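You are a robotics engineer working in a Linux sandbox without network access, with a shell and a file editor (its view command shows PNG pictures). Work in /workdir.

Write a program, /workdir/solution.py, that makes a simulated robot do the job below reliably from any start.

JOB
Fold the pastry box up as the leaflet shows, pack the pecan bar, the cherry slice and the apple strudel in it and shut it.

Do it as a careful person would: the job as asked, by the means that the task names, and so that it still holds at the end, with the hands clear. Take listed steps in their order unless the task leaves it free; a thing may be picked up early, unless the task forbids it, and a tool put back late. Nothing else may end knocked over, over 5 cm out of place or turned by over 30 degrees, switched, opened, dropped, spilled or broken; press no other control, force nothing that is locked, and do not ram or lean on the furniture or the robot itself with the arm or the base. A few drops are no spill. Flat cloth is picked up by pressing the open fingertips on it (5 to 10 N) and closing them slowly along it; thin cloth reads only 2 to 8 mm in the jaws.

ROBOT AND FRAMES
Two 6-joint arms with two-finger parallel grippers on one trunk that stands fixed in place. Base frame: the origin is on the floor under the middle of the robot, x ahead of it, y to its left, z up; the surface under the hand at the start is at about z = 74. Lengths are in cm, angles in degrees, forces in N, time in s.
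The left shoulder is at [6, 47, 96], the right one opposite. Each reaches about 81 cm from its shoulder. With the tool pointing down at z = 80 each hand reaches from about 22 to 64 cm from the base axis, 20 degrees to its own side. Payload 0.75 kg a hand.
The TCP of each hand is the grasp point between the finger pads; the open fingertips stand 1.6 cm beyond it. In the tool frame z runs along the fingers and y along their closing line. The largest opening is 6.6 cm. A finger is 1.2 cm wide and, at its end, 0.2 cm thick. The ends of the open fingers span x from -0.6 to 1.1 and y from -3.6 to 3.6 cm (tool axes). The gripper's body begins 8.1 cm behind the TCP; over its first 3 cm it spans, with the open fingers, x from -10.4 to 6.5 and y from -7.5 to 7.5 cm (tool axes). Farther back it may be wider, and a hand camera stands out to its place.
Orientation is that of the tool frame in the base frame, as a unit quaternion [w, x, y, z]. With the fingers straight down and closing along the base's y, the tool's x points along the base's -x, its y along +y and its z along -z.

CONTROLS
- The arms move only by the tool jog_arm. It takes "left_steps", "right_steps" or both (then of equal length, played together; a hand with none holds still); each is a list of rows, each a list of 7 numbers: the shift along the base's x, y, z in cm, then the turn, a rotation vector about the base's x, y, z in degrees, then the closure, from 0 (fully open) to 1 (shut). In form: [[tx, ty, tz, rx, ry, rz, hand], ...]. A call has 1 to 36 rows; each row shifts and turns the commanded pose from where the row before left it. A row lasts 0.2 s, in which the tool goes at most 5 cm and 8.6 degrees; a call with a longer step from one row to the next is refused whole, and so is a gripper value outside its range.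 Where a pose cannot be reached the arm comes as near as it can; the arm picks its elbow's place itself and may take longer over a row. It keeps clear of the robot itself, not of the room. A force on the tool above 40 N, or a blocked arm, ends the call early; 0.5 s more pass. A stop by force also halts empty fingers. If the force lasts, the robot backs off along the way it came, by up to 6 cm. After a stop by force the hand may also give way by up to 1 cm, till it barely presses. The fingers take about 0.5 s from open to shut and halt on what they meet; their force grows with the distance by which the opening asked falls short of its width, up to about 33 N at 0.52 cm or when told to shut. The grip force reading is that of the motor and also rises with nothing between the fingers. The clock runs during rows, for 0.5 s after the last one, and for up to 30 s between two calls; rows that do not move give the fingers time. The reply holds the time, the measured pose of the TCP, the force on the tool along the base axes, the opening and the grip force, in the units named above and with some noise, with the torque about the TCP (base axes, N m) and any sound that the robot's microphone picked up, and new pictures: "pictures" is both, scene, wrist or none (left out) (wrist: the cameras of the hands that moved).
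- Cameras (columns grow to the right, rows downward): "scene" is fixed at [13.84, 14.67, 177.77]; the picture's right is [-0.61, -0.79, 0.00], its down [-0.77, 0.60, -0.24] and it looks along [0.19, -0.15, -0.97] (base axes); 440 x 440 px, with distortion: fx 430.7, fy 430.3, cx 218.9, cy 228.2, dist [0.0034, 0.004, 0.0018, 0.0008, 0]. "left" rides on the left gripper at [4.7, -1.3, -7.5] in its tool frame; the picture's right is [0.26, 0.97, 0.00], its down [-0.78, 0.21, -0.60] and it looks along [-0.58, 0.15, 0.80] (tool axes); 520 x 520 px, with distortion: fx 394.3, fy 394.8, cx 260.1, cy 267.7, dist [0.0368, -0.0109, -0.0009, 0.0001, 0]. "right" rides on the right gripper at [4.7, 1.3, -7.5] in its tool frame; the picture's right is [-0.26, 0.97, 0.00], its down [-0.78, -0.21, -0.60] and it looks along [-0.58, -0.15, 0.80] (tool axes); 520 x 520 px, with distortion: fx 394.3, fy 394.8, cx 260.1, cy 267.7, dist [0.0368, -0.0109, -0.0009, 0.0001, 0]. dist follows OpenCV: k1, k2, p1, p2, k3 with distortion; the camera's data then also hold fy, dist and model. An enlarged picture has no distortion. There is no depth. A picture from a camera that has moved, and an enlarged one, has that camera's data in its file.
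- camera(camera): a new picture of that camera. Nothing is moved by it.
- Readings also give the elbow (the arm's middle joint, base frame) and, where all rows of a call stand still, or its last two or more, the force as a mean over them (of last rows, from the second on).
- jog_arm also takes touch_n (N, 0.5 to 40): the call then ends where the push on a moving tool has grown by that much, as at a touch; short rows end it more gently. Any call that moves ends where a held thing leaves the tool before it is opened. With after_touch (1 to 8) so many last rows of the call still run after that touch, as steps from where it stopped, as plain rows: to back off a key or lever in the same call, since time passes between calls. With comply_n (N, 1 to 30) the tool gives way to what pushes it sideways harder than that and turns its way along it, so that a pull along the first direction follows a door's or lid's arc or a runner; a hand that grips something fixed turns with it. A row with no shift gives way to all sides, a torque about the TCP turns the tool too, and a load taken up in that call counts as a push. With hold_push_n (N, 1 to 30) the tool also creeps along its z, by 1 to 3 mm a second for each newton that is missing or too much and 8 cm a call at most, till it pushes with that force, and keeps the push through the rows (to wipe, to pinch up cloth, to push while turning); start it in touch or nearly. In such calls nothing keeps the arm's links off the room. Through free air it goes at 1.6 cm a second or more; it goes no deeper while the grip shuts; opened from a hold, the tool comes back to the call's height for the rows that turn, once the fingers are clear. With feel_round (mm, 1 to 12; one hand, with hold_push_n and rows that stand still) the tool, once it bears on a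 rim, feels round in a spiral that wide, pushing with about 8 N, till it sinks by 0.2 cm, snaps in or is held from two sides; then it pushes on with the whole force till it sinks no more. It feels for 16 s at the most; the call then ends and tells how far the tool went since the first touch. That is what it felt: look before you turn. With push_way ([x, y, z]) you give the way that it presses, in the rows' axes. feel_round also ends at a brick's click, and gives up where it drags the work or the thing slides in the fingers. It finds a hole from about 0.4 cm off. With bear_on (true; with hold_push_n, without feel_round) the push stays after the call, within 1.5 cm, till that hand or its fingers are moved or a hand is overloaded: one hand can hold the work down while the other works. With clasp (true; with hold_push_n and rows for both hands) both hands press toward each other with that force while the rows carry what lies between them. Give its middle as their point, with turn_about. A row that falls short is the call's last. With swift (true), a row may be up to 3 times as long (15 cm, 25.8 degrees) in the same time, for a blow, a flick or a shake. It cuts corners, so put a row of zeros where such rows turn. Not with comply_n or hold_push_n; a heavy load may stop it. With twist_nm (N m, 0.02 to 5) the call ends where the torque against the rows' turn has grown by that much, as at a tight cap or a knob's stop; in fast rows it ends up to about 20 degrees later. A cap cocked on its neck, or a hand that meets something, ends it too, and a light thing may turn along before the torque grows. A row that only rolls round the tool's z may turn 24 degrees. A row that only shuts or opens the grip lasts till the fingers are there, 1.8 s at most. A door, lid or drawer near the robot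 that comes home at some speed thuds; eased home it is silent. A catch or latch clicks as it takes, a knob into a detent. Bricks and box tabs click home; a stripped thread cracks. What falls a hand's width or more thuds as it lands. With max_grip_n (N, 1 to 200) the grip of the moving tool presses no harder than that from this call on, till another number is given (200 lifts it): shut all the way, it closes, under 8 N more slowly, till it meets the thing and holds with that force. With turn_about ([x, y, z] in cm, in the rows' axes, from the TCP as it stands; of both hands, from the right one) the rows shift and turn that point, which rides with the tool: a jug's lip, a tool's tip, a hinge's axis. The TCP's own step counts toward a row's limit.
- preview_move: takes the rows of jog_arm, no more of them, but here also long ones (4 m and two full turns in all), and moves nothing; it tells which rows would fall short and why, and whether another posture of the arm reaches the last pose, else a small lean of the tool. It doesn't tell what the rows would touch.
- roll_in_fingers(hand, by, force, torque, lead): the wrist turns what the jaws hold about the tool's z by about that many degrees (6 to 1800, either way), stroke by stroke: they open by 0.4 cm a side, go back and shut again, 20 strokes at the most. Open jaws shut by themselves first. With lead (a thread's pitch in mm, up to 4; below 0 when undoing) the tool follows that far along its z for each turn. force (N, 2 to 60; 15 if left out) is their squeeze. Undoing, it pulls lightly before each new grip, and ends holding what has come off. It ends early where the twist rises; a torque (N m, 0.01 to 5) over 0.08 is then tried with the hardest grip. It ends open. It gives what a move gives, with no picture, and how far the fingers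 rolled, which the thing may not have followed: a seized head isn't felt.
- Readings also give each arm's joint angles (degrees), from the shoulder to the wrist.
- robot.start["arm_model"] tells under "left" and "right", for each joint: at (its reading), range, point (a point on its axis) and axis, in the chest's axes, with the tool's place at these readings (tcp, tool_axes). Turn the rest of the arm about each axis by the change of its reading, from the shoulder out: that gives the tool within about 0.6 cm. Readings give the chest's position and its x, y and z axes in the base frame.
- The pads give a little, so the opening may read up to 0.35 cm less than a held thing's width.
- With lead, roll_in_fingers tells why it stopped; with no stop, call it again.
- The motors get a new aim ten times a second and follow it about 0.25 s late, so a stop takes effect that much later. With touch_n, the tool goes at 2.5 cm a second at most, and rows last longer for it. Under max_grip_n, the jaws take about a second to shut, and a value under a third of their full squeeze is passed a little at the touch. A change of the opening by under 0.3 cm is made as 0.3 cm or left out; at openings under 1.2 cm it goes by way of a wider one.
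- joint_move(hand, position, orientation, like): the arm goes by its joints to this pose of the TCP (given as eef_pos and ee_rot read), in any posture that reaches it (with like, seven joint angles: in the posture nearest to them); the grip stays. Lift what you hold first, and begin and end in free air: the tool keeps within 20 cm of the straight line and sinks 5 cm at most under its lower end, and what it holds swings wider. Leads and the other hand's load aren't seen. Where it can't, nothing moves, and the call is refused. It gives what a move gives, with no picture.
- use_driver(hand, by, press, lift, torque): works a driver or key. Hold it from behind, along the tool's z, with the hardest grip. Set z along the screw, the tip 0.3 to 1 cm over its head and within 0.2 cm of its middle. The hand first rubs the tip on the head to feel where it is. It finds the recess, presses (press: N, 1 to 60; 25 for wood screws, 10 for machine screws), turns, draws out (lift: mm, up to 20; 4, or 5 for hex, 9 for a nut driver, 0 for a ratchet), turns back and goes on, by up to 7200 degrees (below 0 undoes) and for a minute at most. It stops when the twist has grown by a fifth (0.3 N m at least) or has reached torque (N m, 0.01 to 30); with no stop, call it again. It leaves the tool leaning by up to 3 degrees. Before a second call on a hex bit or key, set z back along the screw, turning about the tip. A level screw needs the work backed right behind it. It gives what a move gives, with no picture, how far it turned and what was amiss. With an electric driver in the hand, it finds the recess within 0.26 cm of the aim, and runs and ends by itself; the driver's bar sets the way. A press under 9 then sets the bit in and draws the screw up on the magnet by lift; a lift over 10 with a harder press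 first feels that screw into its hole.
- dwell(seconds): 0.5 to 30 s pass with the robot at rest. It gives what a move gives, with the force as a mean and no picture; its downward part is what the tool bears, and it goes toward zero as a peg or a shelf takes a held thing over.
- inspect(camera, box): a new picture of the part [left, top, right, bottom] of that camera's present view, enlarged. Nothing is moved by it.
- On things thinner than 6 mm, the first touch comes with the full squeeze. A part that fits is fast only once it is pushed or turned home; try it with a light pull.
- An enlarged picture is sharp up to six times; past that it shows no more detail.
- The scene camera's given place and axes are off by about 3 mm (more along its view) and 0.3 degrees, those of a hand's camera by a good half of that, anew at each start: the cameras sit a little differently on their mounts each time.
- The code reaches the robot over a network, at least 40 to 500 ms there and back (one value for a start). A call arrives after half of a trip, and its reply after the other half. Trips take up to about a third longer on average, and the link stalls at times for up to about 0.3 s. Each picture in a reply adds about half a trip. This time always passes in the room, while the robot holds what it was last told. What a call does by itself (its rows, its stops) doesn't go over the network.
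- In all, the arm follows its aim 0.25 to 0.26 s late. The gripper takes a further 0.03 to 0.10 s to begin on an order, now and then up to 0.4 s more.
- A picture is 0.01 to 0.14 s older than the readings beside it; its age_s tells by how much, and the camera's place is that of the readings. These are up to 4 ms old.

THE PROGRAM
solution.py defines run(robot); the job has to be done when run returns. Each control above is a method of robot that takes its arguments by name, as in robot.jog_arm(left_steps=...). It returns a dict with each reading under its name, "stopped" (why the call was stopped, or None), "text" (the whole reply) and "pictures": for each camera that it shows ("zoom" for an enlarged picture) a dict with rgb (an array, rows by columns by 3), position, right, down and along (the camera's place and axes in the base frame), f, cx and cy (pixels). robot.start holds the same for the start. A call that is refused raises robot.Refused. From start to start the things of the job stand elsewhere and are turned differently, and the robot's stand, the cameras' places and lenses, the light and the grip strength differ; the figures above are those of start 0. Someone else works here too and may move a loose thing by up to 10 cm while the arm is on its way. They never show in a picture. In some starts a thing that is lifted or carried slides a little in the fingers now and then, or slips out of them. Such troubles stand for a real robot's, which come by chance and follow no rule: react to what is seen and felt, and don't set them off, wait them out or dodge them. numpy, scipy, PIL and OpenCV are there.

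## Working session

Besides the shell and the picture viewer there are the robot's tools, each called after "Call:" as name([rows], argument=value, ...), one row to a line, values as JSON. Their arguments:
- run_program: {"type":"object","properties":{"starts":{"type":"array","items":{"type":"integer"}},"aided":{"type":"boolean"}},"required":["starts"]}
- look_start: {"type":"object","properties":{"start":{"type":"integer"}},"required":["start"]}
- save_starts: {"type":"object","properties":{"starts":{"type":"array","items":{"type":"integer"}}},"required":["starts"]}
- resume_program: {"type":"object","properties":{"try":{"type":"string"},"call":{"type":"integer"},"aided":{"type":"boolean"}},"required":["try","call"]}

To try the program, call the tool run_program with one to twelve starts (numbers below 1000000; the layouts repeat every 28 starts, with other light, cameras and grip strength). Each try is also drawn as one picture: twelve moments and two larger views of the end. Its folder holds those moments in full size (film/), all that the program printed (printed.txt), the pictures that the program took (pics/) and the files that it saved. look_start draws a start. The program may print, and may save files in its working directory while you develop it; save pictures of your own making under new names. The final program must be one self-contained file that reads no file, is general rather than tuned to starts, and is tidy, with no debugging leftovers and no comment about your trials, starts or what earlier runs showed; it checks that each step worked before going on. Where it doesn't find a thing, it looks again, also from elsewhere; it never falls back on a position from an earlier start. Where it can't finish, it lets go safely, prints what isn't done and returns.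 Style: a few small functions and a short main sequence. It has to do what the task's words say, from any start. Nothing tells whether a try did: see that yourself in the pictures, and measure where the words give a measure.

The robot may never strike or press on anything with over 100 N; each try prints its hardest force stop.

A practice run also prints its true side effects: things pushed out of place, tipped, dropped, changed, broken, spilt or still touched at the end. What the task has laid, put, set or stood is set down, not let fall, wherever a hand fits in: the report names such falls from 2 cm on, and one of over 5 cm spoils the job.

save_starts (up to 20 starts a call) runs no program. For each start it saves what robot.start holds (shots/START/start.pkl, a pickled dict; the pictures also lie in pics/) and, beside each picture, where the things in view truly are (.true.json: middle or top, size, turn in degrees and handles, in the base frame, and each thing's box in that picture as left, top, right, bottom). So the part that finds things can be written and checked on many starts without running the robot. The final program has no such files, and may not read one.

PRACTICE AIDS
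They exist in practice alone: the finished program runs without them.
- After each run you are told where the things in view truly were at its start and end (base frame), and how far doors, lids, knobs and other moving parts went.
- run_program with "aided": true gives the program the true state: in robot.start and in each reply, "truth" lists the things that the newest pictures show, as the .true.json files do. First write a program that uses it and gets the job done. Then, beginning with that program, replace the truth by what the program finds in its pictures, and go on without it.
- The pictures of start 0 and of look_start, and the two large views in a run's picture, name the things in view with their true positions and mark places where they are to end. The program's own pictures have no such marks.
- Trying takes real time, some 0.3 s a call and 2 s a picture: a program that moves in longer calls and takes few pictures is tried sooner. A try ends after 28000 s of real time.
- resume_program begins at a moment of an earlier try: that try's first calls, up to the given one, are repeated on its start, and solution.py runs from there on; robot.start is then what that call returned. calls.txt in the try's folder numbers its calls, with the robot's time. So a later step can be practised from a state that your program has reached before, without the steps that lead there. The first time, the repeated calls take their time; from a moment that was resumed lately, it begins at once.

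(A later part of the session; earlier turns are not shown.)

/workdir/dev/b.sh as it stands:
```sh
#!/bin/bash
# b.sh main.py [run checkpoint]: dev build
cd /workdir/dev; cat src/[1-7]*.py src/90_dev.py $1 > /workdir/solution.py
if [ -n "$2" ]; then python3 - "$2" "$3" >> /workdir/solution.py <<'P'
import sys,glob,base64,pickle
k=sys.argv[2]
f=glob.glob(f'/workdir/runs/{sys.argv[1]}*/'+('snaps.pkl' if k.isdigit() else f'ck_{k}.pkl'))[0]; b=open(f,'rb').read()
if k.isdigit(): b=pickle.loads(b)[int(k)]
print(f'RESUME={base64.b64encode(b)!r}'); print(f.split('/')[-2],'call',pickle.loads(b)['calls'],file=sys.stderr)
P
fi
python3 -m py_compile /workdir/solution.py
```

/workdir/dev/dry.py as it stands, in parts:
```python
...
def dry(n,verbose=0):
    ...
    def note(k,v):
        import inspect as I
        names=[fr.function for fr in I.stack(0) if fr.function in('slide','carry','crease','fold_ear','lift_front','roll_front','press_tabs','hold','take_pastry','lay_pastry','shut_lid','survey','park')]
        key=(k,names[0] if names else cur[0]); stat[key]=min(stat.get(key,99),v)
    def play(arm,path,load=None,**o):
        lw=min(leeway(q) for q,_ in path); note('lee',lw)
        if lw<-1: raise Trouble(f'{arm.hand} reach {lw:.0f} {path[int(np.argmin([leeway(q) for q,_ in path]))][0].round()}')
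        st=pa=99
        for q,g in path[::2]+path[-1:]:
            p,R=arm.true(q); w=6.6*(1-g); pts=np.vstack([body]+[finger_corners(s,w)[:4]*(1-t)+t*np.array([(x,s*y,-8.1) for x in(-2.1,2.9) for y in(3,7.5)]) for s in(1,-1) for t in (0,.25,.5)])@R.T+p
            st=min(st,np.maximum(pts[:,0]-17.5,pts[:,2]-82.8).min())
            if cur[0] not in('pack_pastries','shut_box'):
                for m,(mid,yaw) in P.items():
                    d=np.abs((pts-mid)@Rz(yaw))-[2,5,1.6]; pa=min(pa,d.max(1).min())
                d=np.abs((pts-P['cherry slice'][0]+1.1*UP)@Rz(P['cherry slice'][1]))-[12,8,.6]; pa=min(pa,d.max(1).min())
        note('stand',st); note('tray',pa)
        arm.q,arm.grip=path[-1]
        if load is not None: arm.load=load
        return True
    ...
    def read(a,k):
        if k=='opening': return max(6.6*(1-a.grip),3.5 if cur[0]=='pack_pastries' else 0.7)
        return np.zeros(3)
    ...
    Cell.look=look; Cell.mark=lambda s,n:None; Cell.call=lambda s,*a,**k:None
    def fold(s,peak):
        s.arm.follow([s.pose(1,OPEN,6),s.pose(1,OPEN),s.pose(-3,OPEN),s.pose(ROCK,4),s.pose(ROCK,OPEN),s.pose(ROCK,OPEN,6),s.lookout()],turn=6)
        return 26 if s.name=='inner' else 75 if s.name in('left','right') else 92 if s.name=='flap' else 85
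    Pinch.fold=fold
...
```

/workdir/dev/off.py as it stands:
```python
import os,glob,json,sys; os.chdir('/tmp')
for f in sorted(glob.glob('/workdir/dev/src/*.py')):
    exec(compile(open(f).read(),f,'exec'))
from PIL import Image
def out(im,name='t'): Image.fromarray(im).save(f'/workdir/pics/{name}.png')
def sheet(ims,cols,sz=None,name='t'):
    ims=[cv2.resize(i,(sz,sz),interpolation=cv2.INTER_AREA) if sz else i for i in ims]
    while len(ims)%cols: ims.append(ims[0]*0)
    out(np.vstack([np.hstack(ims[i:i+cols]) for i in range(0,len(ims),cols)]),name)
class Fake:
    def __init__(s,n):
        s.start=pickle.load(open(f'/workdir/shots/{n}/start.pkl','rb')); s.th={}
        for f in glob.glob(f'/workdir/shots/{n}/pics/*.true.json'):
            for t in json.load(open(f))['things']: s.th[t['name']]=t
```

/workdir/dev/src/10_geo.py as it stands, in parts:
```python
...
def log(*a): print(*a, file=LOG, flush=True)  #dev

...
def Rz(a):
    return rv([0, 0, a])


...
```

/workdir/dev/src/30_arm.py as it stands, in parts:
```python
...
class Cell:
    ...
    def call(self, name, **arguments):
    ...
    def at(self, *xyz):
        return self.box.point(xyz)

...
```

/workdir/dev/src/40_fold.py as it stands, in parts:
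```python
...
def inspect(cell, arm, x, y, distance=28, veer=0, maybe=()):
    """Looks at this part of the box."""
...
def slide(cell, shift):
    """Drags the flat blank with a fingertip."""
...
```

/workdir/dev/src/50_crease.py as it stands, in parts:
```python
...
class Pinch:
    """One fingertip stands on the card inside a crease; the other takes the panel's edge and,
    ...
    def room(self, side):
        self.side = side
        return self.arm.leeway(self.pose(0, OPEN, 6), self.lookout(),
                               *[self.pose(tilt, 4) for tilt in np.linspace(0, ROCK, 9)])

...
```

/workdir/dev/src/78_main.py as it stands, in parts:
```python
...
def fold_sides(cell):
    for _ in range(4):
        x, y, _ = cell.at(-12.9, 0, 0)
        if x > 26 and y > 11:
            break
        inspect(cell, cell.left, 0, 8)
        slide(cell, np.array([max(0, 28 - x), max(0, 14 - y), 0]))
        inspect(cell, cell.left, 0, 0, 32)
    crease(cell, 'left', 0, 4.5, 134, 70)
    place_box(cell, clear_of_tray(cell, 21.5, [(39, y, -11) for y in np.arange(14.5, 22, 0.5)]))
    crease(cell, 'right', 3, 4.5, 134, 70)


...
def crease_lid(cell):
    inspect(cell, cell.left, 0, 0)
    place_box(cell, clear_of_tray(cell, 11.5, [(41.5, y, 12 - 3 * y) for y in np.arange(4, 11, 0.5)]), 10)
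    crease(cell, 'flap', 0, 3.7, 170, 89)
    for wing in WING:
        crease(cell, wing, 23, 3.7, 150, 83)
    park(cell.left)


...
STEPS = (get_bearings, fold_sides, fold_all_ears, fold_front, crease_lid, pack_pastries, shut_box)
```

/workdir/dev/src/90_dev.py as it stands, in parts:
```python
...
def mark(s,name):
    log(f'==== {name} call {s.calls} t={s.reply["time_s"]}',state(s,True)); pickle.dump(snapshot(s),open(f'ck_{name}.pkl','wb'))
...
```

```bash
cd /workdir/dev; python3 - <<'E'
def sub(f,a,b,n=1):
    s=open(f).read(); assert a in s,(f,a); open(f,'w').write(s.replace(a,b) if n==0 else s.replace(a,b,n))
sub('src/78_main.py',"""        x, y, _ = cell.at(-12.9, 0, 0)
        if x > 26 and y > 11:
            break
        inspect(cell, cell.left, 0, 8)
        slide(cell, np.array([max(0, 28 - x), max(0, 14 - y), 0]))
""","""        edge, pinch = cell.at(-12.9, 0, 0)[0], Pinch(cell, cell.left, 'left', 0, 4.5)
        shift = np.array([np.clip(edge, 28, 31) - edge, max(0, 15.5 - cell.box.p[1]), 0])
        if edge > 26 and pinch.room(pinch.side) > 8 or np.linalg.norm(shift) < 1:
            break
        slide(cell, shift)
""")
sub('dry.py',"key=(k,names[0] if names else cur[0])","key=(k,(names[0] if names else cur[0])+(CUR[0] if names[:1] in(['crease'],['fold_ear']) else ''))")
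sub('dry.py',"    def fold(s,peak):\n","    def fold(s,peak):\n        CUR[0]=s.name\n")
sub('dry.py',"ORIG={","CUR=['']\nORIG={")
sub('dry.py',"d=np.abs((pts-mid)@Rz(yaw))-[2,5,1.6]; pa=min(pa,d.max(1).min())","d=np.abs((pts-mid)@Rz(yaw))-[2,5,1.6]; pa=min(pa,d.max(1).min())\n                    if V and d.max(1).min()<.6: print(m,d.max(1).argmin(),pts[d.max(1).argmin()],R[:,2])")
sub('dry.py',"CUR=['']","CUR=['']; V=len(sys.argv)==2")
E
python3 dry.py 2>&1 | tail -30 | sed 's/ stand:press_tabs=0.3//' | grep :; python3 dry.py 19
```

```text
7 (39,14.5,-11|7.1) (37,10.0,-3|13.6) (42,4.0,0|8.0) lee:take_pastry=5.1 
12 (39,19.5,-11|2.1) (37,12.0,-3|1.6) (42,8.5,-14|2.1) lee:creaseright wing=3.2 lee:fold_earinner=5.0 tray:lift_front=0.5 
13 (39,19.5,-11|1.8) (37,12.5,-3|1.7) (42,8.5,-14|2.3) lee:creaseright wing=3.2 lee:fold_earinner=5.0 
19 (39,20.5,-11|0.7) (37,13.5,-3|1.8) (42,9.0,-15|2.4) lee:creaseright wing=2.1 lee:fold_earinner=3.4 tray:lift_front=-0.2 
pecan bar 39 [35.65 -4.71 76.55] [ 0.1   0.53 -0.84]
pecan bar 39 [35.65 -4.71 76.55] [ 0.1   0.53 -0.84]
pecan bar 39 [35.74 -4.22 76.55] [ 0.1   0.53 -0.84]
19 (39,20.5,-11|0.7) (37,13.5,-3|1.8) (42,9.0,-15|2.4) lee:fold_earinner=3.4 tray:lift_front=-0.2 stand:press_tabs=0.3 lee:creaseright wing=2.1 
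```

```bash
cd /workdir/dev; sed -i 's/(41.5, y, 12 - 3 \* y)/(41.5, y, 8 - 2 * y)/' src/78_main.py; python3 dry.py 12 13 19 | sed 's/ stand:press_tabs=0.3//'; cat > mall.py <<'E'
def main(cell):
    cell.verbose=1
    for i,step in enumerate(STEPS):
        if i<getattr(cell,'stage',0): continue
        step(cell); cell.stage=i+1; cell.mark(step.__name__)
    cell.call('dwell',seconds=10); cell.call('camera',camera='scene')
E
./b.sh mall.py; cat > s.sh <<'E'
#!/bin/bash
# s.sh n [pattern]: summary of the last n runs
for d in $(ls -d /workdir/runs/* | tail -${1:-1}); do echo "## $(basename $d) $(grep -c FAILED $d/log.txt) failed looks"; grep -E "${2:-====|Trouble|Error}" $d/log.txt | cut -c1-${W:-200} | sed 's/==== //' | tail -n ${N:-12}; done
E
chmod +x s.sh
```

```text
12 (39,19.5,-11|2.1) (37,12.0,-3|1.6) (42,9.0,-10|2.4) lee:fold_earinner=5.0 tray:lift_front=0.5 lee:creaseright wing=3.7 
13 (39,19.5,-11|1.8) (37,12.5,-3|1.7) (42,9.0,-10|2.4) lee:creaseright wing=3.7 lee:fold_earinner=5.0 
19 (39,20.5,-11|0.7) (37,13.5,-3|1.8) (42,9.5,-11|2.4) lee:creaseright wing=2.9 lee:fold_earinner=3.4 tray:lift_front=-0.2 
```

Call:
run_program(starts=[15,2,22], aided=true)

```text
start 15: the program ran to its end; ended at 241 s after 133 calls; force stops 0; side effects: none; picture: runs/074_start15/film.png
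truly, at the start (base frame, cm): pastry box middle [40.1, 19.1, 74.1], turned 15.0 degrees; pecan bar middle [47.5, -34.0, 75.6], turned 115.0 degrees; pastry box inside top [40.1, 19.3, 74.3], turned 15.0 degrees; cherry slice middle [44.4, -27.3, 75.5], turned 115.0 degrees; apple strudel middle [41.2, -20.6, 75.8], turned 113.0 degrees; pastry box front wall middle [42.9, 8.3, 74.1], turned to -0.0 degrees (shut 90.0, open 0.0); pastry box left side middle [29.8, 16.4, 74.1], turned to 0.0 degrees (shut 90.0, open 0.0); pastry box wall top middle [43.6, 5.8, 74.1], turned to -0.0 degrees (shut 90.0, open 0.0); pastry box left front ear middle [32.7, 5.4, 74.1], turned to -0.0 degrees (shut 90.0, open 0.0); pastry box inner wall middle [44.2, 3.3, 74.1], turned to -0.0 degrees (shut 90.0, open 0.0); pastry box right side middle [50.4, 21.8, 74.1], turned to 0.0 degrees (shut 90.0, open 0.0); pastry box back wall middle [37.3, 29.9, 74.1], turned to -0.0 degrees (shut 90.0, open 0.0); pastry box right front ear middle [53.3, 10.7, 74.1], turned to -0.0 degrees (shut 90.0, open 0.0); pastry box left back ear middle [27.0, 27.2, 74.1], turned to 0.0 degrees (shut 90.0, open 0.0); pastry box right back ear middle [47.6, 32.5, 74.1], turned to 0.0 degrees (shut 90.0, open 0.0); pastry box lid middle [34.6, 40.2, 74.1], turned to 0.0 degrees (shut 90.0, open 0.0)
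truly, at the end (base frame, cm): pastry box middle [37.6, 14.3, 74.2], turned -11.0 degrees; pecan bar middle [47.5, -34.0, 75.6], turned 115.0 degrees; pastry box inside top [37.6, 14.4, 74.3], turned -11.0 degrees; cherry slice middle [44.4, -27.3, 75.5], turned 115.0 degrees; apple strudel middle [41.2, -20.6, 75.8], turned 113.0 degrees; pastry box left side middle [28.5, 16.0, 76.3], turned to 69.3 degrees (shut 90.0, open 0.0); pastry box left back ear middle [30.7, 26.9, 76.2], turned to 0.0 degrees (shut 90.0, open 0.0); pastry box back wall middle [39.7, 25.2, 74.2], turned to 0.0 degrees (shut 90.0, open 0.0); pastry box left front ear middle [26.4, 4.8, 76.3], turned to 0.0 degrees (shut 90.0, open 0.0); pastry box right side middle [48.0, 12.2, 74.2], turned to 0.2 degrees (shut 90.0, open 0.0); pastry box front wall middle [35.4, 3.3, 74.2], turned to 0.0 degrees (shut 90.0, open 0.0); pastry box right back ear middle [50.1, 23.1, 74.2], turned to 0.2 degrees (shut 90.0, open 0.0); pastry box wall top middle [34.9, 0.8, 74.2], turned to -0.0 degrees (shut 90.0, open 0.0); pastry box inner wall middle [34.5, -1.7, 74.2], turned to -0.0 degrees (shut 90.0, open 0.0); pastry box right front ear middle [45.8, 1.0, 74.2], turned to 0.2 degrees (shut 90.0, open 0.0); pastry box lid middle [41.8, 35.7, 74.2], turned to -0.0 degrees (shut 90.0, open 0.0)
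truly, parts that move: pastry box front wall turns from 90 (shut) to 0 (open) degrees: -0 at the start, -0 to 0.1 on the way, 0 at the end; pastry box left side turns from 90 (shut) to 0 (open) degrees: 0 at the start, 0 to 125.2 on the way, 69.3 at the end; pastry box wall top turns from 90 (shut) to 0 (open) degrees: -0 at the start, -0 to -0 on the way, -0 at the end; pastry box left front ear turns from 90 (shut) to 0 (open) degrees: -0 at the start, -0 to -0 on the way, 0 at the end; pastry box inner wall turns from 90 (shut) to 0 (open) degrees: -0 at the start, -0 to -0 on the way, -0 at the end; pastry box right side turns from 90 (shut) to 0 (open) degrees: 0 at the start, 0 to 0.2 on the way, 0.2 at the end; pastry box back wall turns from 90 (shut) to 0 (open) degrees: -0 at the start, -0.5 to 0.1 on the way, 0 at the end; pastry box right front ear turns from 90 (shut) to 0 (open) degrees: -0 at the start, -0 to 0.2 on the way, 0.2 at the end

start 2: the program ran to its end; ended at 875 s after 473 calls; force stops 0; side effects: bake box left dust is still touched; bake box left side is still touched; picture: runs/074_start2/film.png
truly, at the start (base frame, cm): pastry box middle [39.3, 11.8, 74.1], turned -11.0 degrees; pecan bar middle [43.8, -25.0, 75.6], turned 165.0 degrees; pastry box inside top [39.3, 11.9, 74.3], turned -11.0 degrees; cherry slice middle [36.6, -23.2, 75.5], turned 165.0 degrees; apple strudel middle [29.5, -21.4, 75.8], turned 163.0 degrees; baking tray middle [36.6, -23.2, 74.5], turned 166.0 degrees; pastry box left front ear middle [26.7, 2.6, 74.1], turned to -0.0 degrees (shut 90.0, open 0.0); pastry box left side middle [28.8, 13.8, 74.1], turned to 0.0 degrees (shut 90.0, open 0.0); pastry box front wall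 middle [37.2, 0.8, 74.1], turned to -0.0 degrees (shut 90.0, open 0.0); pastry box wall top middle [36.7, -1.7, 74.1], turned to -0.0 degrees (shut 90.0, open 0.0); pastry box inner wall middle [36.2, -4.2, 74.1], turned to -0.0 degrees (shut 90.0, open 0.0); pastry box left back ear middle [31.0, 24.7, 74.1], turned to 0.0 degrees (shut 90.0, open 0.0); pastry box right front ear middle [47.6, -1.5, 74.1], turned to -0.0 degrees (shut 90.0, open 0.0); pastry box back wall middle [41.4, 22.7, 74.1], turned to -0.0 degrees (shut 90.0, open 0.0); pastry box right side middle [49.8, 9.7, 74.1], turned to 0.0 degrees (shut 90.0, open 0.0); pastry box right back ear middle [51.9, 20.7, 74.1], turned to 0.0 degrees (shut 90.0, open 0.0)
truly, at the end (base frame, cm): pastry box middle [30.0, -1.3, 82.3], turned 61.0 degrees; pecan bar middle [43.8, -25.0, 75.6], turned 165.0 degrees; pastry box inside top [29.8, -1.2, 82.3], turned 61.0 degrees; pastry box right front ear middle [37.1, -1.5, 91.0], turned to 84.5 degrees (shut 90.0, open 0.0); pastry box wall top middle [35.4, -8.1, 90.8], turned to 33.6 degrees (shut 90.0, open 0.0); pastry box inner wall middle [33.3, -7.0, 90.8], turned to 70.1 degrees (shut 90.0, open 0.0); pastry box front wall middle [35.8, -7.3, 88.5], turned to 55.2 degrees (shut 90.0, open 0.0); pastry box right side middle [32.8, 5.9, 87.3], turned to 75.0 degrees (shut 90.0, open 0.0); pastry box left front ear middle [31.5, -11.6, 86.4], turned to 84.6 degrees (shut 90.0, open 0.0); pastry box right back ear middle [25.7, 8.8, 83.0], turned to 92.7 degrees (shut 90.0, open 0.0); pastry box left side middle [24.7, -8.7, 80.8], turned to 76.1 degrees (shut 90.0, open 0.0); pastry box left back ear middle [19.8, -1.8, 78.3], turned to 92.5 degrees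 (shut 90.0, open 0.0); pastry box back wall middle [22.6, 5.2, 77.1], turned to -1.9 degrees (shut 90.0, open 0.0); baking tray middle [36.6, -23.2, 74.5], turned 166.0 degrees; pastry box right lid wing middle [20.0, 19.4, 75.0], turned to 0.0 degrees (shut 90.0, open 0.0); pastry box lid middle [15.8, 11.3, 71.6], turned to -2.1 degrees (shut 90.0, open 0.0)
truly, parts that move: pastry box left front ear turns from 90 (shut) to 0 (open) degrees: -0 at the start, -0 to 172 on the way, 84.6 at the end; pastry box left side turns from 90 (shut) to 0 (open) degrees: 0 at the start, 0 to 132.9 on the way, 76.1 at the end; pastry box front wall turns from 90 (shut) to 0 (open) degrees: -0 at the start, -0.1 to 95.1 on the way, 55.2 at the end; pastry box wall top turns from 90 (shut) to 0 (open) degrees: -0 at the start, -0 to 61.3 on the way, 33.6 at the end; pastry box inner wall turns from 90 (shut) to 0 (open) degrees: -0 at the start, -0 to 124.7 on the way, 70.1 at the end; pastry box left back ear turns from 90 (shut) to 0 (open) degrees: 0 at the start, 0 to 172 on the way, 92.5 at the end; pastry box right front ear turns from 90 (shut) to 0 (open) degrees: -0 at the start, -0 to 172 on the way, 84.5 at the end; pastry box back wall turns from 90 (shut) to 0 (open) degrees: -0 at the start, -1.9 to 0.8 on the way, -1.9 at the end

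start 22: the program ran to its end; ended at 783 s after 466 calls; force stops 0; side effects: bake box on the floor; picture: runs/074_start22/film.png
truly, at the start (base frame, cm): pastry box middle [46.6, 20.1, 74.1], turned 27.0 degrees; pecan bar middle [38.8, -19.6, 75.6], turned -16.0 degrees; pastry box inside top [46.5, 20.2, 74.3], turned 27.0 degrees; cherry slice middle [46.0, -21.5, 75.5], turned -16.0 degrees; apple strudel middle [53.1, -23.5, 75.8], turned -18.0 degrees; baking tray middle [46.0, -21.5, 74.5], turned -15.0 degrees; pastry box left side middle [37.1, 15.2, 74.1], turned to 0.0 degrees (shut 90.0, open 0.0); pastry box left back ear middle [32.0, 25.1, 74.1], turned to 0.0 degrees (shut 90.0, open 0.0); pastry box left front ear middle [42.4, 5.0, 74.1], turned to -0.0 degrees (shut 90.0, open 0.0); pastry box back wall middle [41.4, 30.0, 74.1], turned to -0.0 degrees (shut 90.0, open 0.0); pastry box front wall middle [51.7, 10.2, 74.1], turned to -0.0 degrees (shut 90.0, open 0.0); pastry box wall top middle [52.9, 7.9, 74.1], turned to -0.0 degrees (shut 90.0, open 0.0); pastry box left lid wing middle [27.8, 35.3, 74.1], turned to 0.0 degrees (shut 90.0, open 0.0); pastry box inner wall middle [54.1, 5.6, 74.1], turned to -0.0 degrees (shut 90.0, open 0.0); pastry box lid middle [36.5, 39.5, 74.1], turned to 0.0 degrees (shut 90.0, open 0.0); pastry box right side middle [56.0, 25.0, 74.1], turned to 0.0 degrees (shut 90.0, open 0.0)
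truly, at the end (base frame, cm): pastry box middle [34.2, -23.9, 0.2], turned -7.0 degrees; pecan bar middle [38.8, -19.6, 75.6], turned -16.0 degrees; cherry slice middle [46.0, -21.5, 75.5], turned -16.0 degrees; apple strudel middle [53.1, -23.5, 75.8], turned -18.0 degrees; baking tray middle [46.0, -21.5, 74.5], turned -15.0 degrees
truly, parts that move: pastry box left side turns from 90 (shut) to 0 (open) degrees: 0 at the start, 0 to 135.5 on the way, 86.5 at the end; pastry box left back ear turns from 90 (shut) to 0 (open) degrees: 0 at the start, -2.1 to 172 on the way, 93.3 at the end; pastry box left front ear turns from 90 (shut) to 0 (open) degrees: -0 at the start, -2.1 to 172 on the way, 89.2 at the end; pastry box back wall turns from 90 (shut) to 0 (open) degrees: -0 at the start, -1.7 to 1.1 on the way, 1.1 at the end; pastry box front wall turns from 90 (shut) to 0 (open) degrees: -0 at the start, -0.1 to 91.1 on the way, 86.9 at the end; pastry box wall top turns from 90 (shut) to 0 (open) degrees: -0 at the start, -0 to 60.6 on the way, 44.3 at the end; pastry box left lid wing turns from 90 (shut) to 0 (open) degrees: 0 at the start, 0 to 0.1 on the way, 0.1 at the end; pastry box inner wall turns from 90 (shut) to 0 (open) degrees: -0 at the start, -0 to 122.4 on the way, 96.5 at the end
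```

```bash
cd /workdir/dev; ./s.sh 3
```

```text
## 074_start15 0 failed looks
get_bearings call 17 t=31.1  @40.1,19.1,15
    raise Trouble('the box does not come to where it is needed')
<run_path>.Trouble: the box does not come to where it is needed
end call 133 t 240.2 left=69.3 @37.6,14.3,-11
## 074_start2 4 failed looks
get_bearings call 16 t=30.3  @39.3,11.8,-11
fold_sides call 171 t=292.0 left=74.6 right=73.6 @36.7,14.7,-10
fold_all_ears call 309 t=587.1 inner=14.4 left=73.9 LFE=93.6 LBE=93.2 right=73.9 RFE=94.2 RBE=93.5 @37.5,17.6,-11
lifted call 323 t=620.1 front=40.3 inner=21.0 left=73.9 LFE=93.5 LBE=93.1 right=73.9 RFE=94.1 RBE=93.4 @38.0,18.1,-9
placed call 339 t=655.5 front=39.7 inner=20.9 left=75.3 LFE=93.5 LBE=93.1 right=73.7 RFE=94.0 RBE=93.3 @36.1,9.9,-2
    raise Trouble('the box was lost from sight')
<run_path>.Trouble: the box was lost from sight
end call 473 t 874.4 front=55.2 top=33.6 inner=70.1 left=76.1 LFE=84.6 LBE=92.5 right=75.0 RFE=84.5 RBE=92.7 @30.0,-1.3,61 z82.3 tilt36
## 074_start22 4 failed looks
get_bearings call 18 t=31.3  @46.6,20.1,27
fold_sides call 178 t=270.6 left=75.7 right=74.9 @38.3,15.1,-10
fold_all_ears call 315 t=545.5 inner=26.7 left=74.3 LFE=93.0 LBE=93.6 right=75.2 RFE=93.4 RBE=92.6 @39.0,15.8,-11
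lifted call 327 t=574.8 front=38.3 inner=27.4 left=74.3 LFE=93.0 LBE=93.6 right=75.2 RFE=93.4 RBE=92.6 @39.3,16.0,-10
placed call 343 t=608.4 front=37.7 inner=27.4 left=76.4 LFE=92.9 LBE=93.6 right=75.1 RFE=93.3 RBE=92.5 @36.6,10.0,-3
    raise Trouble('the box was lost from sight')
<run_path>.Trouble: the box was lost from sight
end call 466 t 782.9 front=86.9 top=44.3 inner=96.5 left=86.5 LFE=89.2 LBE=93.3 right=86.5 RFE=89.2 RBE=92.3 @34.2,-23.9,-7
```

```bash
cd /workdir/runs; for d in 074*; do ls -l --time-style=full-iso $d/solution.py $d/log.txt $d/pics/000_left.png | awk '{print $7,$9}'; done; grep -v '^ *[0-9]*l ' 074_start15/log.txt | cut -c1-200 | head -32; tail -32 074_start15/log.txt | head -22 | cut -c1-150
```

```text
01:54:52.498646656 074_start15/log.txt
00:00:00.000000000 074_start15/pics/000_left.png
01:50:38.813632967 074_start15/solution.py
02:09:08.837621728 074_start2/log.txt
00:00:00.000000000 074_start2/pics/000_left.png
01:50:38.246764722 074_start2/solution.py
02:07:22.217616631 074_start22/log.txt
00:00:00.000000000 074_start22/pics/000_left.png
01:50:38.277776048 074_start22/solution.py
  3   look0 q=0.80 281 [25, 52, 49, 50] step [-0.2  4.1  0.7  2.8 -0.3  0. ] err [0.8 0.6 1.9] 
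  5   look1 q=0.78 255 [242, 255, 255, 255] step [-0.2 -0.4  0.   0.4  0.3  0.1] err [0.8 0.8 0.4] 
8r -10.3,-15.1,21.4 e-0.1,-0.1,0.2 F-11,-11,-4 w6.59/0   
  9   look2 q=0.82 292 [0, 292, 292, 292] step [-2.8 -5.  -1.2 -0.5 -0.3 -0.6] err [-0.   0.7 -0.7] 
10r -2.6,-17.1,12.8 e0.0,0.1,0.4 F-8,-7,-0 w6.59/0   
11r -2.6,-17.0,12.6 e0.0,0.1,0.4 F-4,-3,2 w6.59/0   
 12   look3 q=0.79 270 [242, 270, 270, 270] step [ 0.  -0.2 -0.  -0.1  0.2  0.1] err [-0.   0.8 -0.5] 
13r -16.8,-45.8,34.3 e-0.0,0.0,-0.0 F2,0,-4 w6.59/0   
   spot cherry slice 0.91 [ 44.75 -26.75] 116 err [0.4 0.6] 1 z75.5 tilt0
15r -11.1,-47.2,19.0 e-0.1,-0.0,-0.1 F-1,0,2 w6.59/0   
   spot cherry slice 0.91 [ 44.5  -26.75] 114 err [0.1 0.6] -1 z75.5 tilt0
17r -23.6,-49.5,26.5 e0.1,-0.0,0.1 F6,3,1 w6.59/0   
==== get_bearings call 17 t=31.1  @40.1,19.1,15
 21   look4 q=0.78 136 [111, 136, 136, 136] step [-0.1  0.   0.1  0.2 -0.2  0. ] err [ 0.1  0.6 -0.1] 
   expect left 20
 42   look5 q=0.81 135 [27, 134, 134, 134] step [ 0.  -0.   0.8  1.3  0.3  0. ] err [0.1 0.6 0.7] left=15±3(15)
   expect left 35
 64   look6 q=0.75 163 [150, 163, 163, 162] step [ 0.   0.  -0.3  0.3  0.1 -0. ] err [0.1 0.5 0.4] left=32±2(32)
   expect left 76
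 85   look7 q=0.68 143 [81, 140, 141, 104] step [ 0.  -0.  -0.   0.1  0.  -0. ] err [-0.   0.4  0.4] 
 97   look8 q=0.80 202 [-1, 202, 202, 202] step [ 0.1 -0.1  0.8 -1.6  0.2  0.1] err [ 0.   0.4 -0.2] 
109   look9 q=0.81 211 [-3, 211, 211, 211] step [ 0.1 -0.1  0.2 -1.5  0.2  0.1] err [0.1 0.4 0.2] 
121   look10 q=0.82 210 [-3, 210, 210, 210] step [ 0.1 -0.1  0.2 -1.5  0.2  0. ] err [0.1 0.4 0.2] 
133   look11 q=0.81 211 [-2, 211, 211, 211] step [ 0.  -0.   0.2 -1.4  0.1  0. ] err [0.1 0.3 0.2] 
Traceback (most recent call last):
  File "solution.py", line 1546, in run
    try: main(cell)
         ~~~~^^^^^^
  File "solution.py", line 1554, in main
    step(cell); cell.stage=i+1; cell.mark(step.__name__)
    ~~~~^^^^^^
  File "solution.py", line 1426, in fold_sides
117l -8.0,2.9,3.1 e-0.1,-0.2,-0.0 F-5,4,2 w4.00/0   
118l -8.0,3.1,12.1 e-0.1,-0.0,-0.0 F0,0,-6 w4.00/0   
119l -3.7,2.4,21.4 e-0.1,-0.0,-0.1 F-9,4,-3 w4.00/0   
120l -3.7,2.4,21.5 e-0.1,-0.0,-0.0 F-9,5,-2 w6.59/0   
121   look10 q=0.82 210 [-3, 210, 210, 210] step [ 0.1 -0.1  0.2 -1.5  0.2  0. ] err [0.1 0.4 0.2] 
122l -9.5,3.0,12.5 e-0.1,-0.0,0.1 F6,-5,-2 w6.59/0   
123l -9.5,2.9,10.8 e-0.1,-0.1,0.1 F1,-0,3 w6.59/0   
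124l -9.5,2.9,2.8 e-0.1,-0.1,0.0 F1,-1,3 w4.00/0   
125l -9.2,3.0,2.9 e0.2,0.0,0.1 F2,1,5 w0.22/17  left=87.4 @36.5,14.5,-10 
126l -9.4,3.0,3.1 e-0.1,-0.0,-0.1 F5,-3,-6 w0.22/16  left=87.9 z74.3 tilt1 
127l -8.0,3.1,3.1 e-0.1,-0.1,-0.0 F-6,4,1 w0.22/16  left=88.2 @37.6,14.3,-11 z74.3 tilt1 
128l -8.0,3.0,3.1 e-0.1,-0.1,0.0 F-5,3,2 w4.03/0  left=69.3 
129l -8.0,3.0,3.1 e-0.1,-0.1,0.0 F-4,3,2 w4.03/0   
130l -7.9,3.1,12.2 e-0.0,-0.1,0.1 F1,-0,-5 w4.03/0   
131l -3.7,2.3,21.4 e-0.1,-0.1,-0.0 F-9,4,-2 w4.03/0   
132l -3.7,2.3,21.5 e-0.1,-0.1,0.0 F-9,6,-2 w6.59/0   
133   look11 q=0.81 211 [-2, 211, 211, 211] step [ 0.  -0.   0.2 -1.4  0.1  0. ] err [0.1 0.3 0.2] 
Traceback (most recent call last):
  File "solution.py", line 1546, in run
    try: main(cell)
         ~~~~^^^^^^
  File "solution.py", line 1554, in main
```

```bash
cd /workdir/runs; sed -n '/==== placed/,$p' 074_start2/log.txt | cut -c1-170 | head -64
```

```text
==== placed call 339 t=655.5 front=39.7 inner=20.9 left=75.3 LFE=93.5 LBE=93.1 right=73.7 RFE=94.0 RBE=93.3 @36.1,9.9,-2
340l 0.2,5.6,10.4 e0.3,-0.4,0.9 F6,-4,-4 w6.60/0   
341l 0.3,5.8,9.8 e0.3,-0.2,0.3 F7,-4,-3 w6.60/0   
342l 0.2,5.9,8.5 e0.2,-0.1,0.2 F0,-0,4 w6.60/0   
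343l 0.0,5.9,8.2 e0.0,-0.1,-0.1 F0,1,1 w0.20/0   
344l 0.1,6.0,1.2 e0.1,0.0,-0.1 F-4,3,4 w0.20/0   
345l 0.4,5.8,0.6 e0.4,-0.2,0.3 F-5,5,9 w0.20/1   
346l 0.5,5.7,0.6 e0.5,-0.3,0.3 F-2,0,20 w0.13/0   
347r -3.4,-13.8,18.6 e-0.5,0.2,-0.4 F-6,-14,-4 w6.60/0   
348   look25 q=0.50 207 [206, 207, 207, 204] step [ 0.  -0.1 -0.   0.2 -0.   0. ] err [ 0.1  0.4 -0.2] top=3±4(2) inner=22±5(21)
349r 2.7,-18.8,9.4 e-0.3,0.2,-0.2 F8,8,-4 w6.60/0   
350r 2.8,-18.8,8.1 e-0.2,0.2,-0.1 F1,1,3 w6.60/0   
351r 2.8,-18.8,8.1 e-0.2,0.2,-0.2 F-1,-1,2 w5.01/0   
352r 2.9,-18.1,4.6 e-0.1,0.0,-0.1 F-5,-6,4 w5.01/0   
353r 2.9,-9.0,6.1 e-0.1,-0.0,0.1 F-8,-11,2 w4.73/0  front=94.4 top=7.7 inner=30.2 LFE=106.9 RFE=105.3 
354r 2.9,-7.9,4.8 e-0.1,0.2,0.2 F-7,-12,16 w4.51/1  front=94.9 top=17.2 inner=54.5 left=74.2 LFE=109.3 right=74.5 RFE=107.3 
355r 2.9,-7.9,4.6 e-0.1,0.3,0.0 F1,-0,17 w4.54/3  top=19.5 inner=56.5 left=75.1 LFE=110.8 right=75.5 RFE=109.7 
356r 2.9,-7.9,4.4 e-0.1,0.2,-0.1 F-2,-3,17 w4.59/4  inner=60.0 left=76.1 LFE=111.4 right=76.3 RFE=110.5 
357r 2.9,-7.9,4.2 e-0.1,0.2,-0.3 F0,-0,17 w4.60/4  front=94.5 inner=64.6 left=77.4 LFE=111.9 right=77.6 RFE=111.1 
358r 2.9,-7.9,4.1 e-0.1,0.2,-0.4 F-2,-2,17 w4.60/5  front=94.2 inner=68.1 left=78.6 right=78.6 
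359r 2.9,-8.0,4.0 e-0.1,0.2,-0.5 F1,2,19 w4.62/5  front=93.9 inner=70.4 left=79.4 right=79.4 
360r 2.9,-8.0,4.0 e-0.1,0.1,-0.6 F-4,-5,20 w4.64/6  front=93.6 top=19.8 inner=71.7 left=80.0 right=79.9 
361r 2.9,-8.0,3.9 e-0.1,0.1,-0.6 F0,-0,22 w4.63/5  front=93.3 inner=73.7 left=80.9 right=80.8 
362r 2.9,-8.1,3.8 e-0.1,0.1,-0.7 F2,2,23 w4.63/4  front=93.0 top=20.6 inner=75.1 left=81.8 right=81.7 
363r 2.9,-8.1,3.8 e-0.1,0.0,-0.8 F3,4,22 w4.62/5  front=92.6 inner=77.2 left=82.7 LFE=111.5 right=82.6 RFE=110.5 
364r 2.9,-8.2,3.7 e-0.1,-0.0,-0.8 F0,1,22 w4.63/5  front=92.2 inner=79.3 left=83.6 LFE=111.0 right=83.4 RFE=110.0 
365r 2.9,-8.2,3.6 e-0.1,-0.1,-0.9 F1,2,22 w4.62/5  front=91.9 inner=81.5 left=84.4 LFE=110.4 right=84.2 RFE=109.3 
366r 2.9,-8.3,3.5 e-0.1,-0.1,-1.0 F1,1,21 w4.62/5  front=91.6 inner=83.8 left=85.3 LFE=109.6 right=85.0 RFE=108.6 
367r 2.9,-8.3,3.4 e-0.1,-0.2,-1.1 F1,1,21 w4.62/5  front=91.3 inner=86.0 left=86.1 LFE=108.8 right=85.8 RFE=107.8 
368r 2.9,-8.3,3.4 e-0.1,-0.2,-1.2 F3,2,20 w4.63/5  inner=88.7 left=87.1 LFE=108.1 right=86.7 RFE=107.0 
369r 2.6,-9.1,1.6 e-0.3,-1.0,-2.9 F4,6,7 w4.56/4  front=90.2 top=25.1 inner=124.7 left=86.2 LFE=89.7 right=86.2 RFE=89.7 
370r 2.4,-8.2,1.6 e-0.5,-0.2,-0.9 F-4,-4,4 w3.45/2  top=20.6 
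371r 2.4,-8.4,1.2 e-0.6,0.1,-0.3 F-8,-12,9 w1.48/6  front=90.5 top=46.3 inner=122.5 left=87.1 LFE=89.9 right=87.1 RFE=89.9 
372r 2.4,-8.6,1.1 e-0.5,-0.1,-0.5 F-4,-4,10 w0.85/33  top=57.5 inner=121.7 left=87.5 right=87.5 
373l 0.4,5.7,0.6 e0.5,-0.3,0.3 F-1,2,9 w0.23/1  top=58.4 inner=120.9 
374l 0.1,6.0,7.4 e0.2,-0.1,0.1 F1,-1,-6 w0.20/0  top=60.2 inner=119.3 z74.3 tilt1 
375l -9.4,-2.4,11.8 e2.6,2.6,-1.5 F4,-9,-3 w0.20/0  top=61.3 inner=118.3 z74.5 tilt2 
376l -12.0,-5.5,13.7 e-0.4,-0.2,0.1 F2,-8,-4 w0.20/0   z74.5 tilt2 
377r 2.5,-8.6,1.0 e-0.5,-0.1,-0.5 F-3,-2,10 w0.88/9   z74.3 tilt1 
378l -6.6,-8.5,6.7 e-0.3,-0.2,0.3 F-3,6,5 w0.20/0   z74.3 tilt1 
379l -6.5,-8.5,6.7 e-0.3,-0.2,0.3 F-3,5,5 w0.20/0   z74.3 tilt1  left hand out of reach, approached as far as the arm can: row 1 (row 1: the arm would meet the robot's bo
380l -6.5,-8.6,6.7 e-0.3,-0.2,1.5 F-1,6,4 w0.20/0   z74.3 tilt1  left hand out of reach, approached as far as the arm can: row 1 (row 1: the arm would meet the robot's bo
381l -6.5,-8.6,6.7 e-0.3,-0.2,1.5 F-2,6,5 w0.20/0   z74.3 tilt1  left hand out of reach, approached as far as the arm can: row 1 (row 1: the arm would meet the robot's bo
382l -6.5,-8.6,6.7 e-0.3,-0.2,1.5 F-2,6,4 w0.20/0   z74.3 tilt1  left hand out of reach, approached as far as the arm can: row 1 (row 1: the arm would meet the robot's bo
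383l -6.5,-8.6,6.7 e-0.3,-0.2,1.5 F-1,5,4 w0.20/0   z74.3 tilt1  left hand out of reach, approached as far as the arm can: row 1 (row 1: the arm would meet the robot's bo
384l -6.5,-8.6,6.7 e-0.3,-0.2,1.5 F-1,5,4 w0.20/0   z74.3 tilt1  left hand out of reach, approached as far as the arm can: row 1 (row 1: the arm would meet the robot's bo
385l -6.5,-8.6,6.7 e-0.3,-0.3,1.5 F-1,5,4 w0.20/0   z74.3 tilt1  left hand out of reach, approached as far as the arm can: row 1 (row 1: the arm would meet the robot's bo
386l -6.5,-8.6,6.7 e-0.3,-0.3,1.5 F-2,5,4 w0.20/0   z74.3 tilt1  left hand out of reach, approached as far as the arm can: row 1 (row 1: the arm would meet the robot's bo
387l -6.5,-8.7,6.7 e-0.3,-0.3,1.5 F-1,5,3 w0.20/0   z74.3 tilt1  left hand out of reach, approached as far as the arm can: row 1 (row 1: the arm would meet the robot's bo
388l -6.5,-8.7,6.7 e-0.3,-0.3,1.5 F-1,5,3 w0.20/0   z74.3 tilt1  left hand out of reach, approached as far as the arm can: row 1 (row 1: the arm would meet the robot's bo
389l -6.5,-8.7,6.7 e-0.3,-0.3,1.5 F-1,4,4 w0.20/0   z74.3 tilt1  left hand out of reach, approached as far as the arm can: row 1 (row 1: the arm would meet the robot's bo
390l -6.5,-8.7,6.6 e-0.0,-0.0,-0.0 F-1,4,3 w0.20/0   z74.3 tilt1 
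391l -6.6,-8.5,8.6 e-0.1,0.2,-0.6 F1,-1,-6 w0.20/0   z74.3 tilt1 
392l -6.5,-8.1,6.7 e-0.3,-0.2,0.4 F0,-2,3 w0.20/0   z74.3 tilt1  left hand out of reach, approached as far as the arm can: row 3 (row 3: the arm would meet the robot's bo
393l -6.5,-8.1,6.7 e-0.3,-0.1,1.5 F-0,-1,2 w0.20/0   z74.3 tilt1  left hand out of reach, approached as far as the arm can: row 1 (row 1: the arm would meet the robot's b
394l -6.5,-8.1,6.7 e-0.3,-0.1,1.5 F-0,-1,3 w0.20/0   z74.3 tilt1  left hand out of reach, approached as far as the arm can: row 1 (row 1: the arm would meet the robot's b
395l -6.5,-8.1,6.7 e-0.3,-0.1,1.5 F0,-0,3 w0.20/0   z74.3 tilt1  left hand out of reach, approached as far as the arm can: row 1 (row 1: the arm would meet the robot's bo
396l -6.5,-8.1,6.7 e-0.3,-0.1,1.5 F-0,-0,3 w0.20/0   z74.3 tilt1  left hand out of reach, approached as far as the arm can: row 1 (row 1: the arm would meet the robot's b
397l -6.5,-8.0,6.7 e-0.3,-0.1,1.5 F-1,0,2 w0.20/0   z74.3 tilt1  left hand out of reach, approached as far as the arm can: row 1 (row 1: the arm would meet the robot's bo
398l -6.5,-8.0,6.7 e-0.3,-0.1,1.5 F-1,1,3 w0.20/0   z74.3 tilt1  left hand out of reach, approached as far as the arm can: row 1 (row 1: the arm would meet the robot's bo
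399l -6.5,-8.0,6.6 e-0.3,-0.1,1.5 F0,1,4 w0.20/0   z74.3 tilt1  left hand out of reach, approached as far as the arm can: row 1 (row 1: the arm would meet the robot's bod
400l -6.5,-8.0,6.6 e-0.3,-0.1,1.5 F-1,-0,4 w0.20/0   z74.3 tilt1  left hand out of reach, approached as far as the arm can: row 1 (row 1: the arm would meet the robot's b
401l -6.5,-8.0,6.6 e-0.3,-0.1,1.5 F-0,1,3 w0.20/0   z74.3 tilt1  left hand out of reach, approached as far as the arm can: row 1 (row 1: the arm would meet the robot's bo
402l -6.5,-8.0,6.6 e-0.3,-0.1,1.4 F-0,0,3 w0.20/0   z74.3 tilt1  left hand out of reach, approached as far as the arm can: row 1 (row 1: the arm would meet the robot's bo
```

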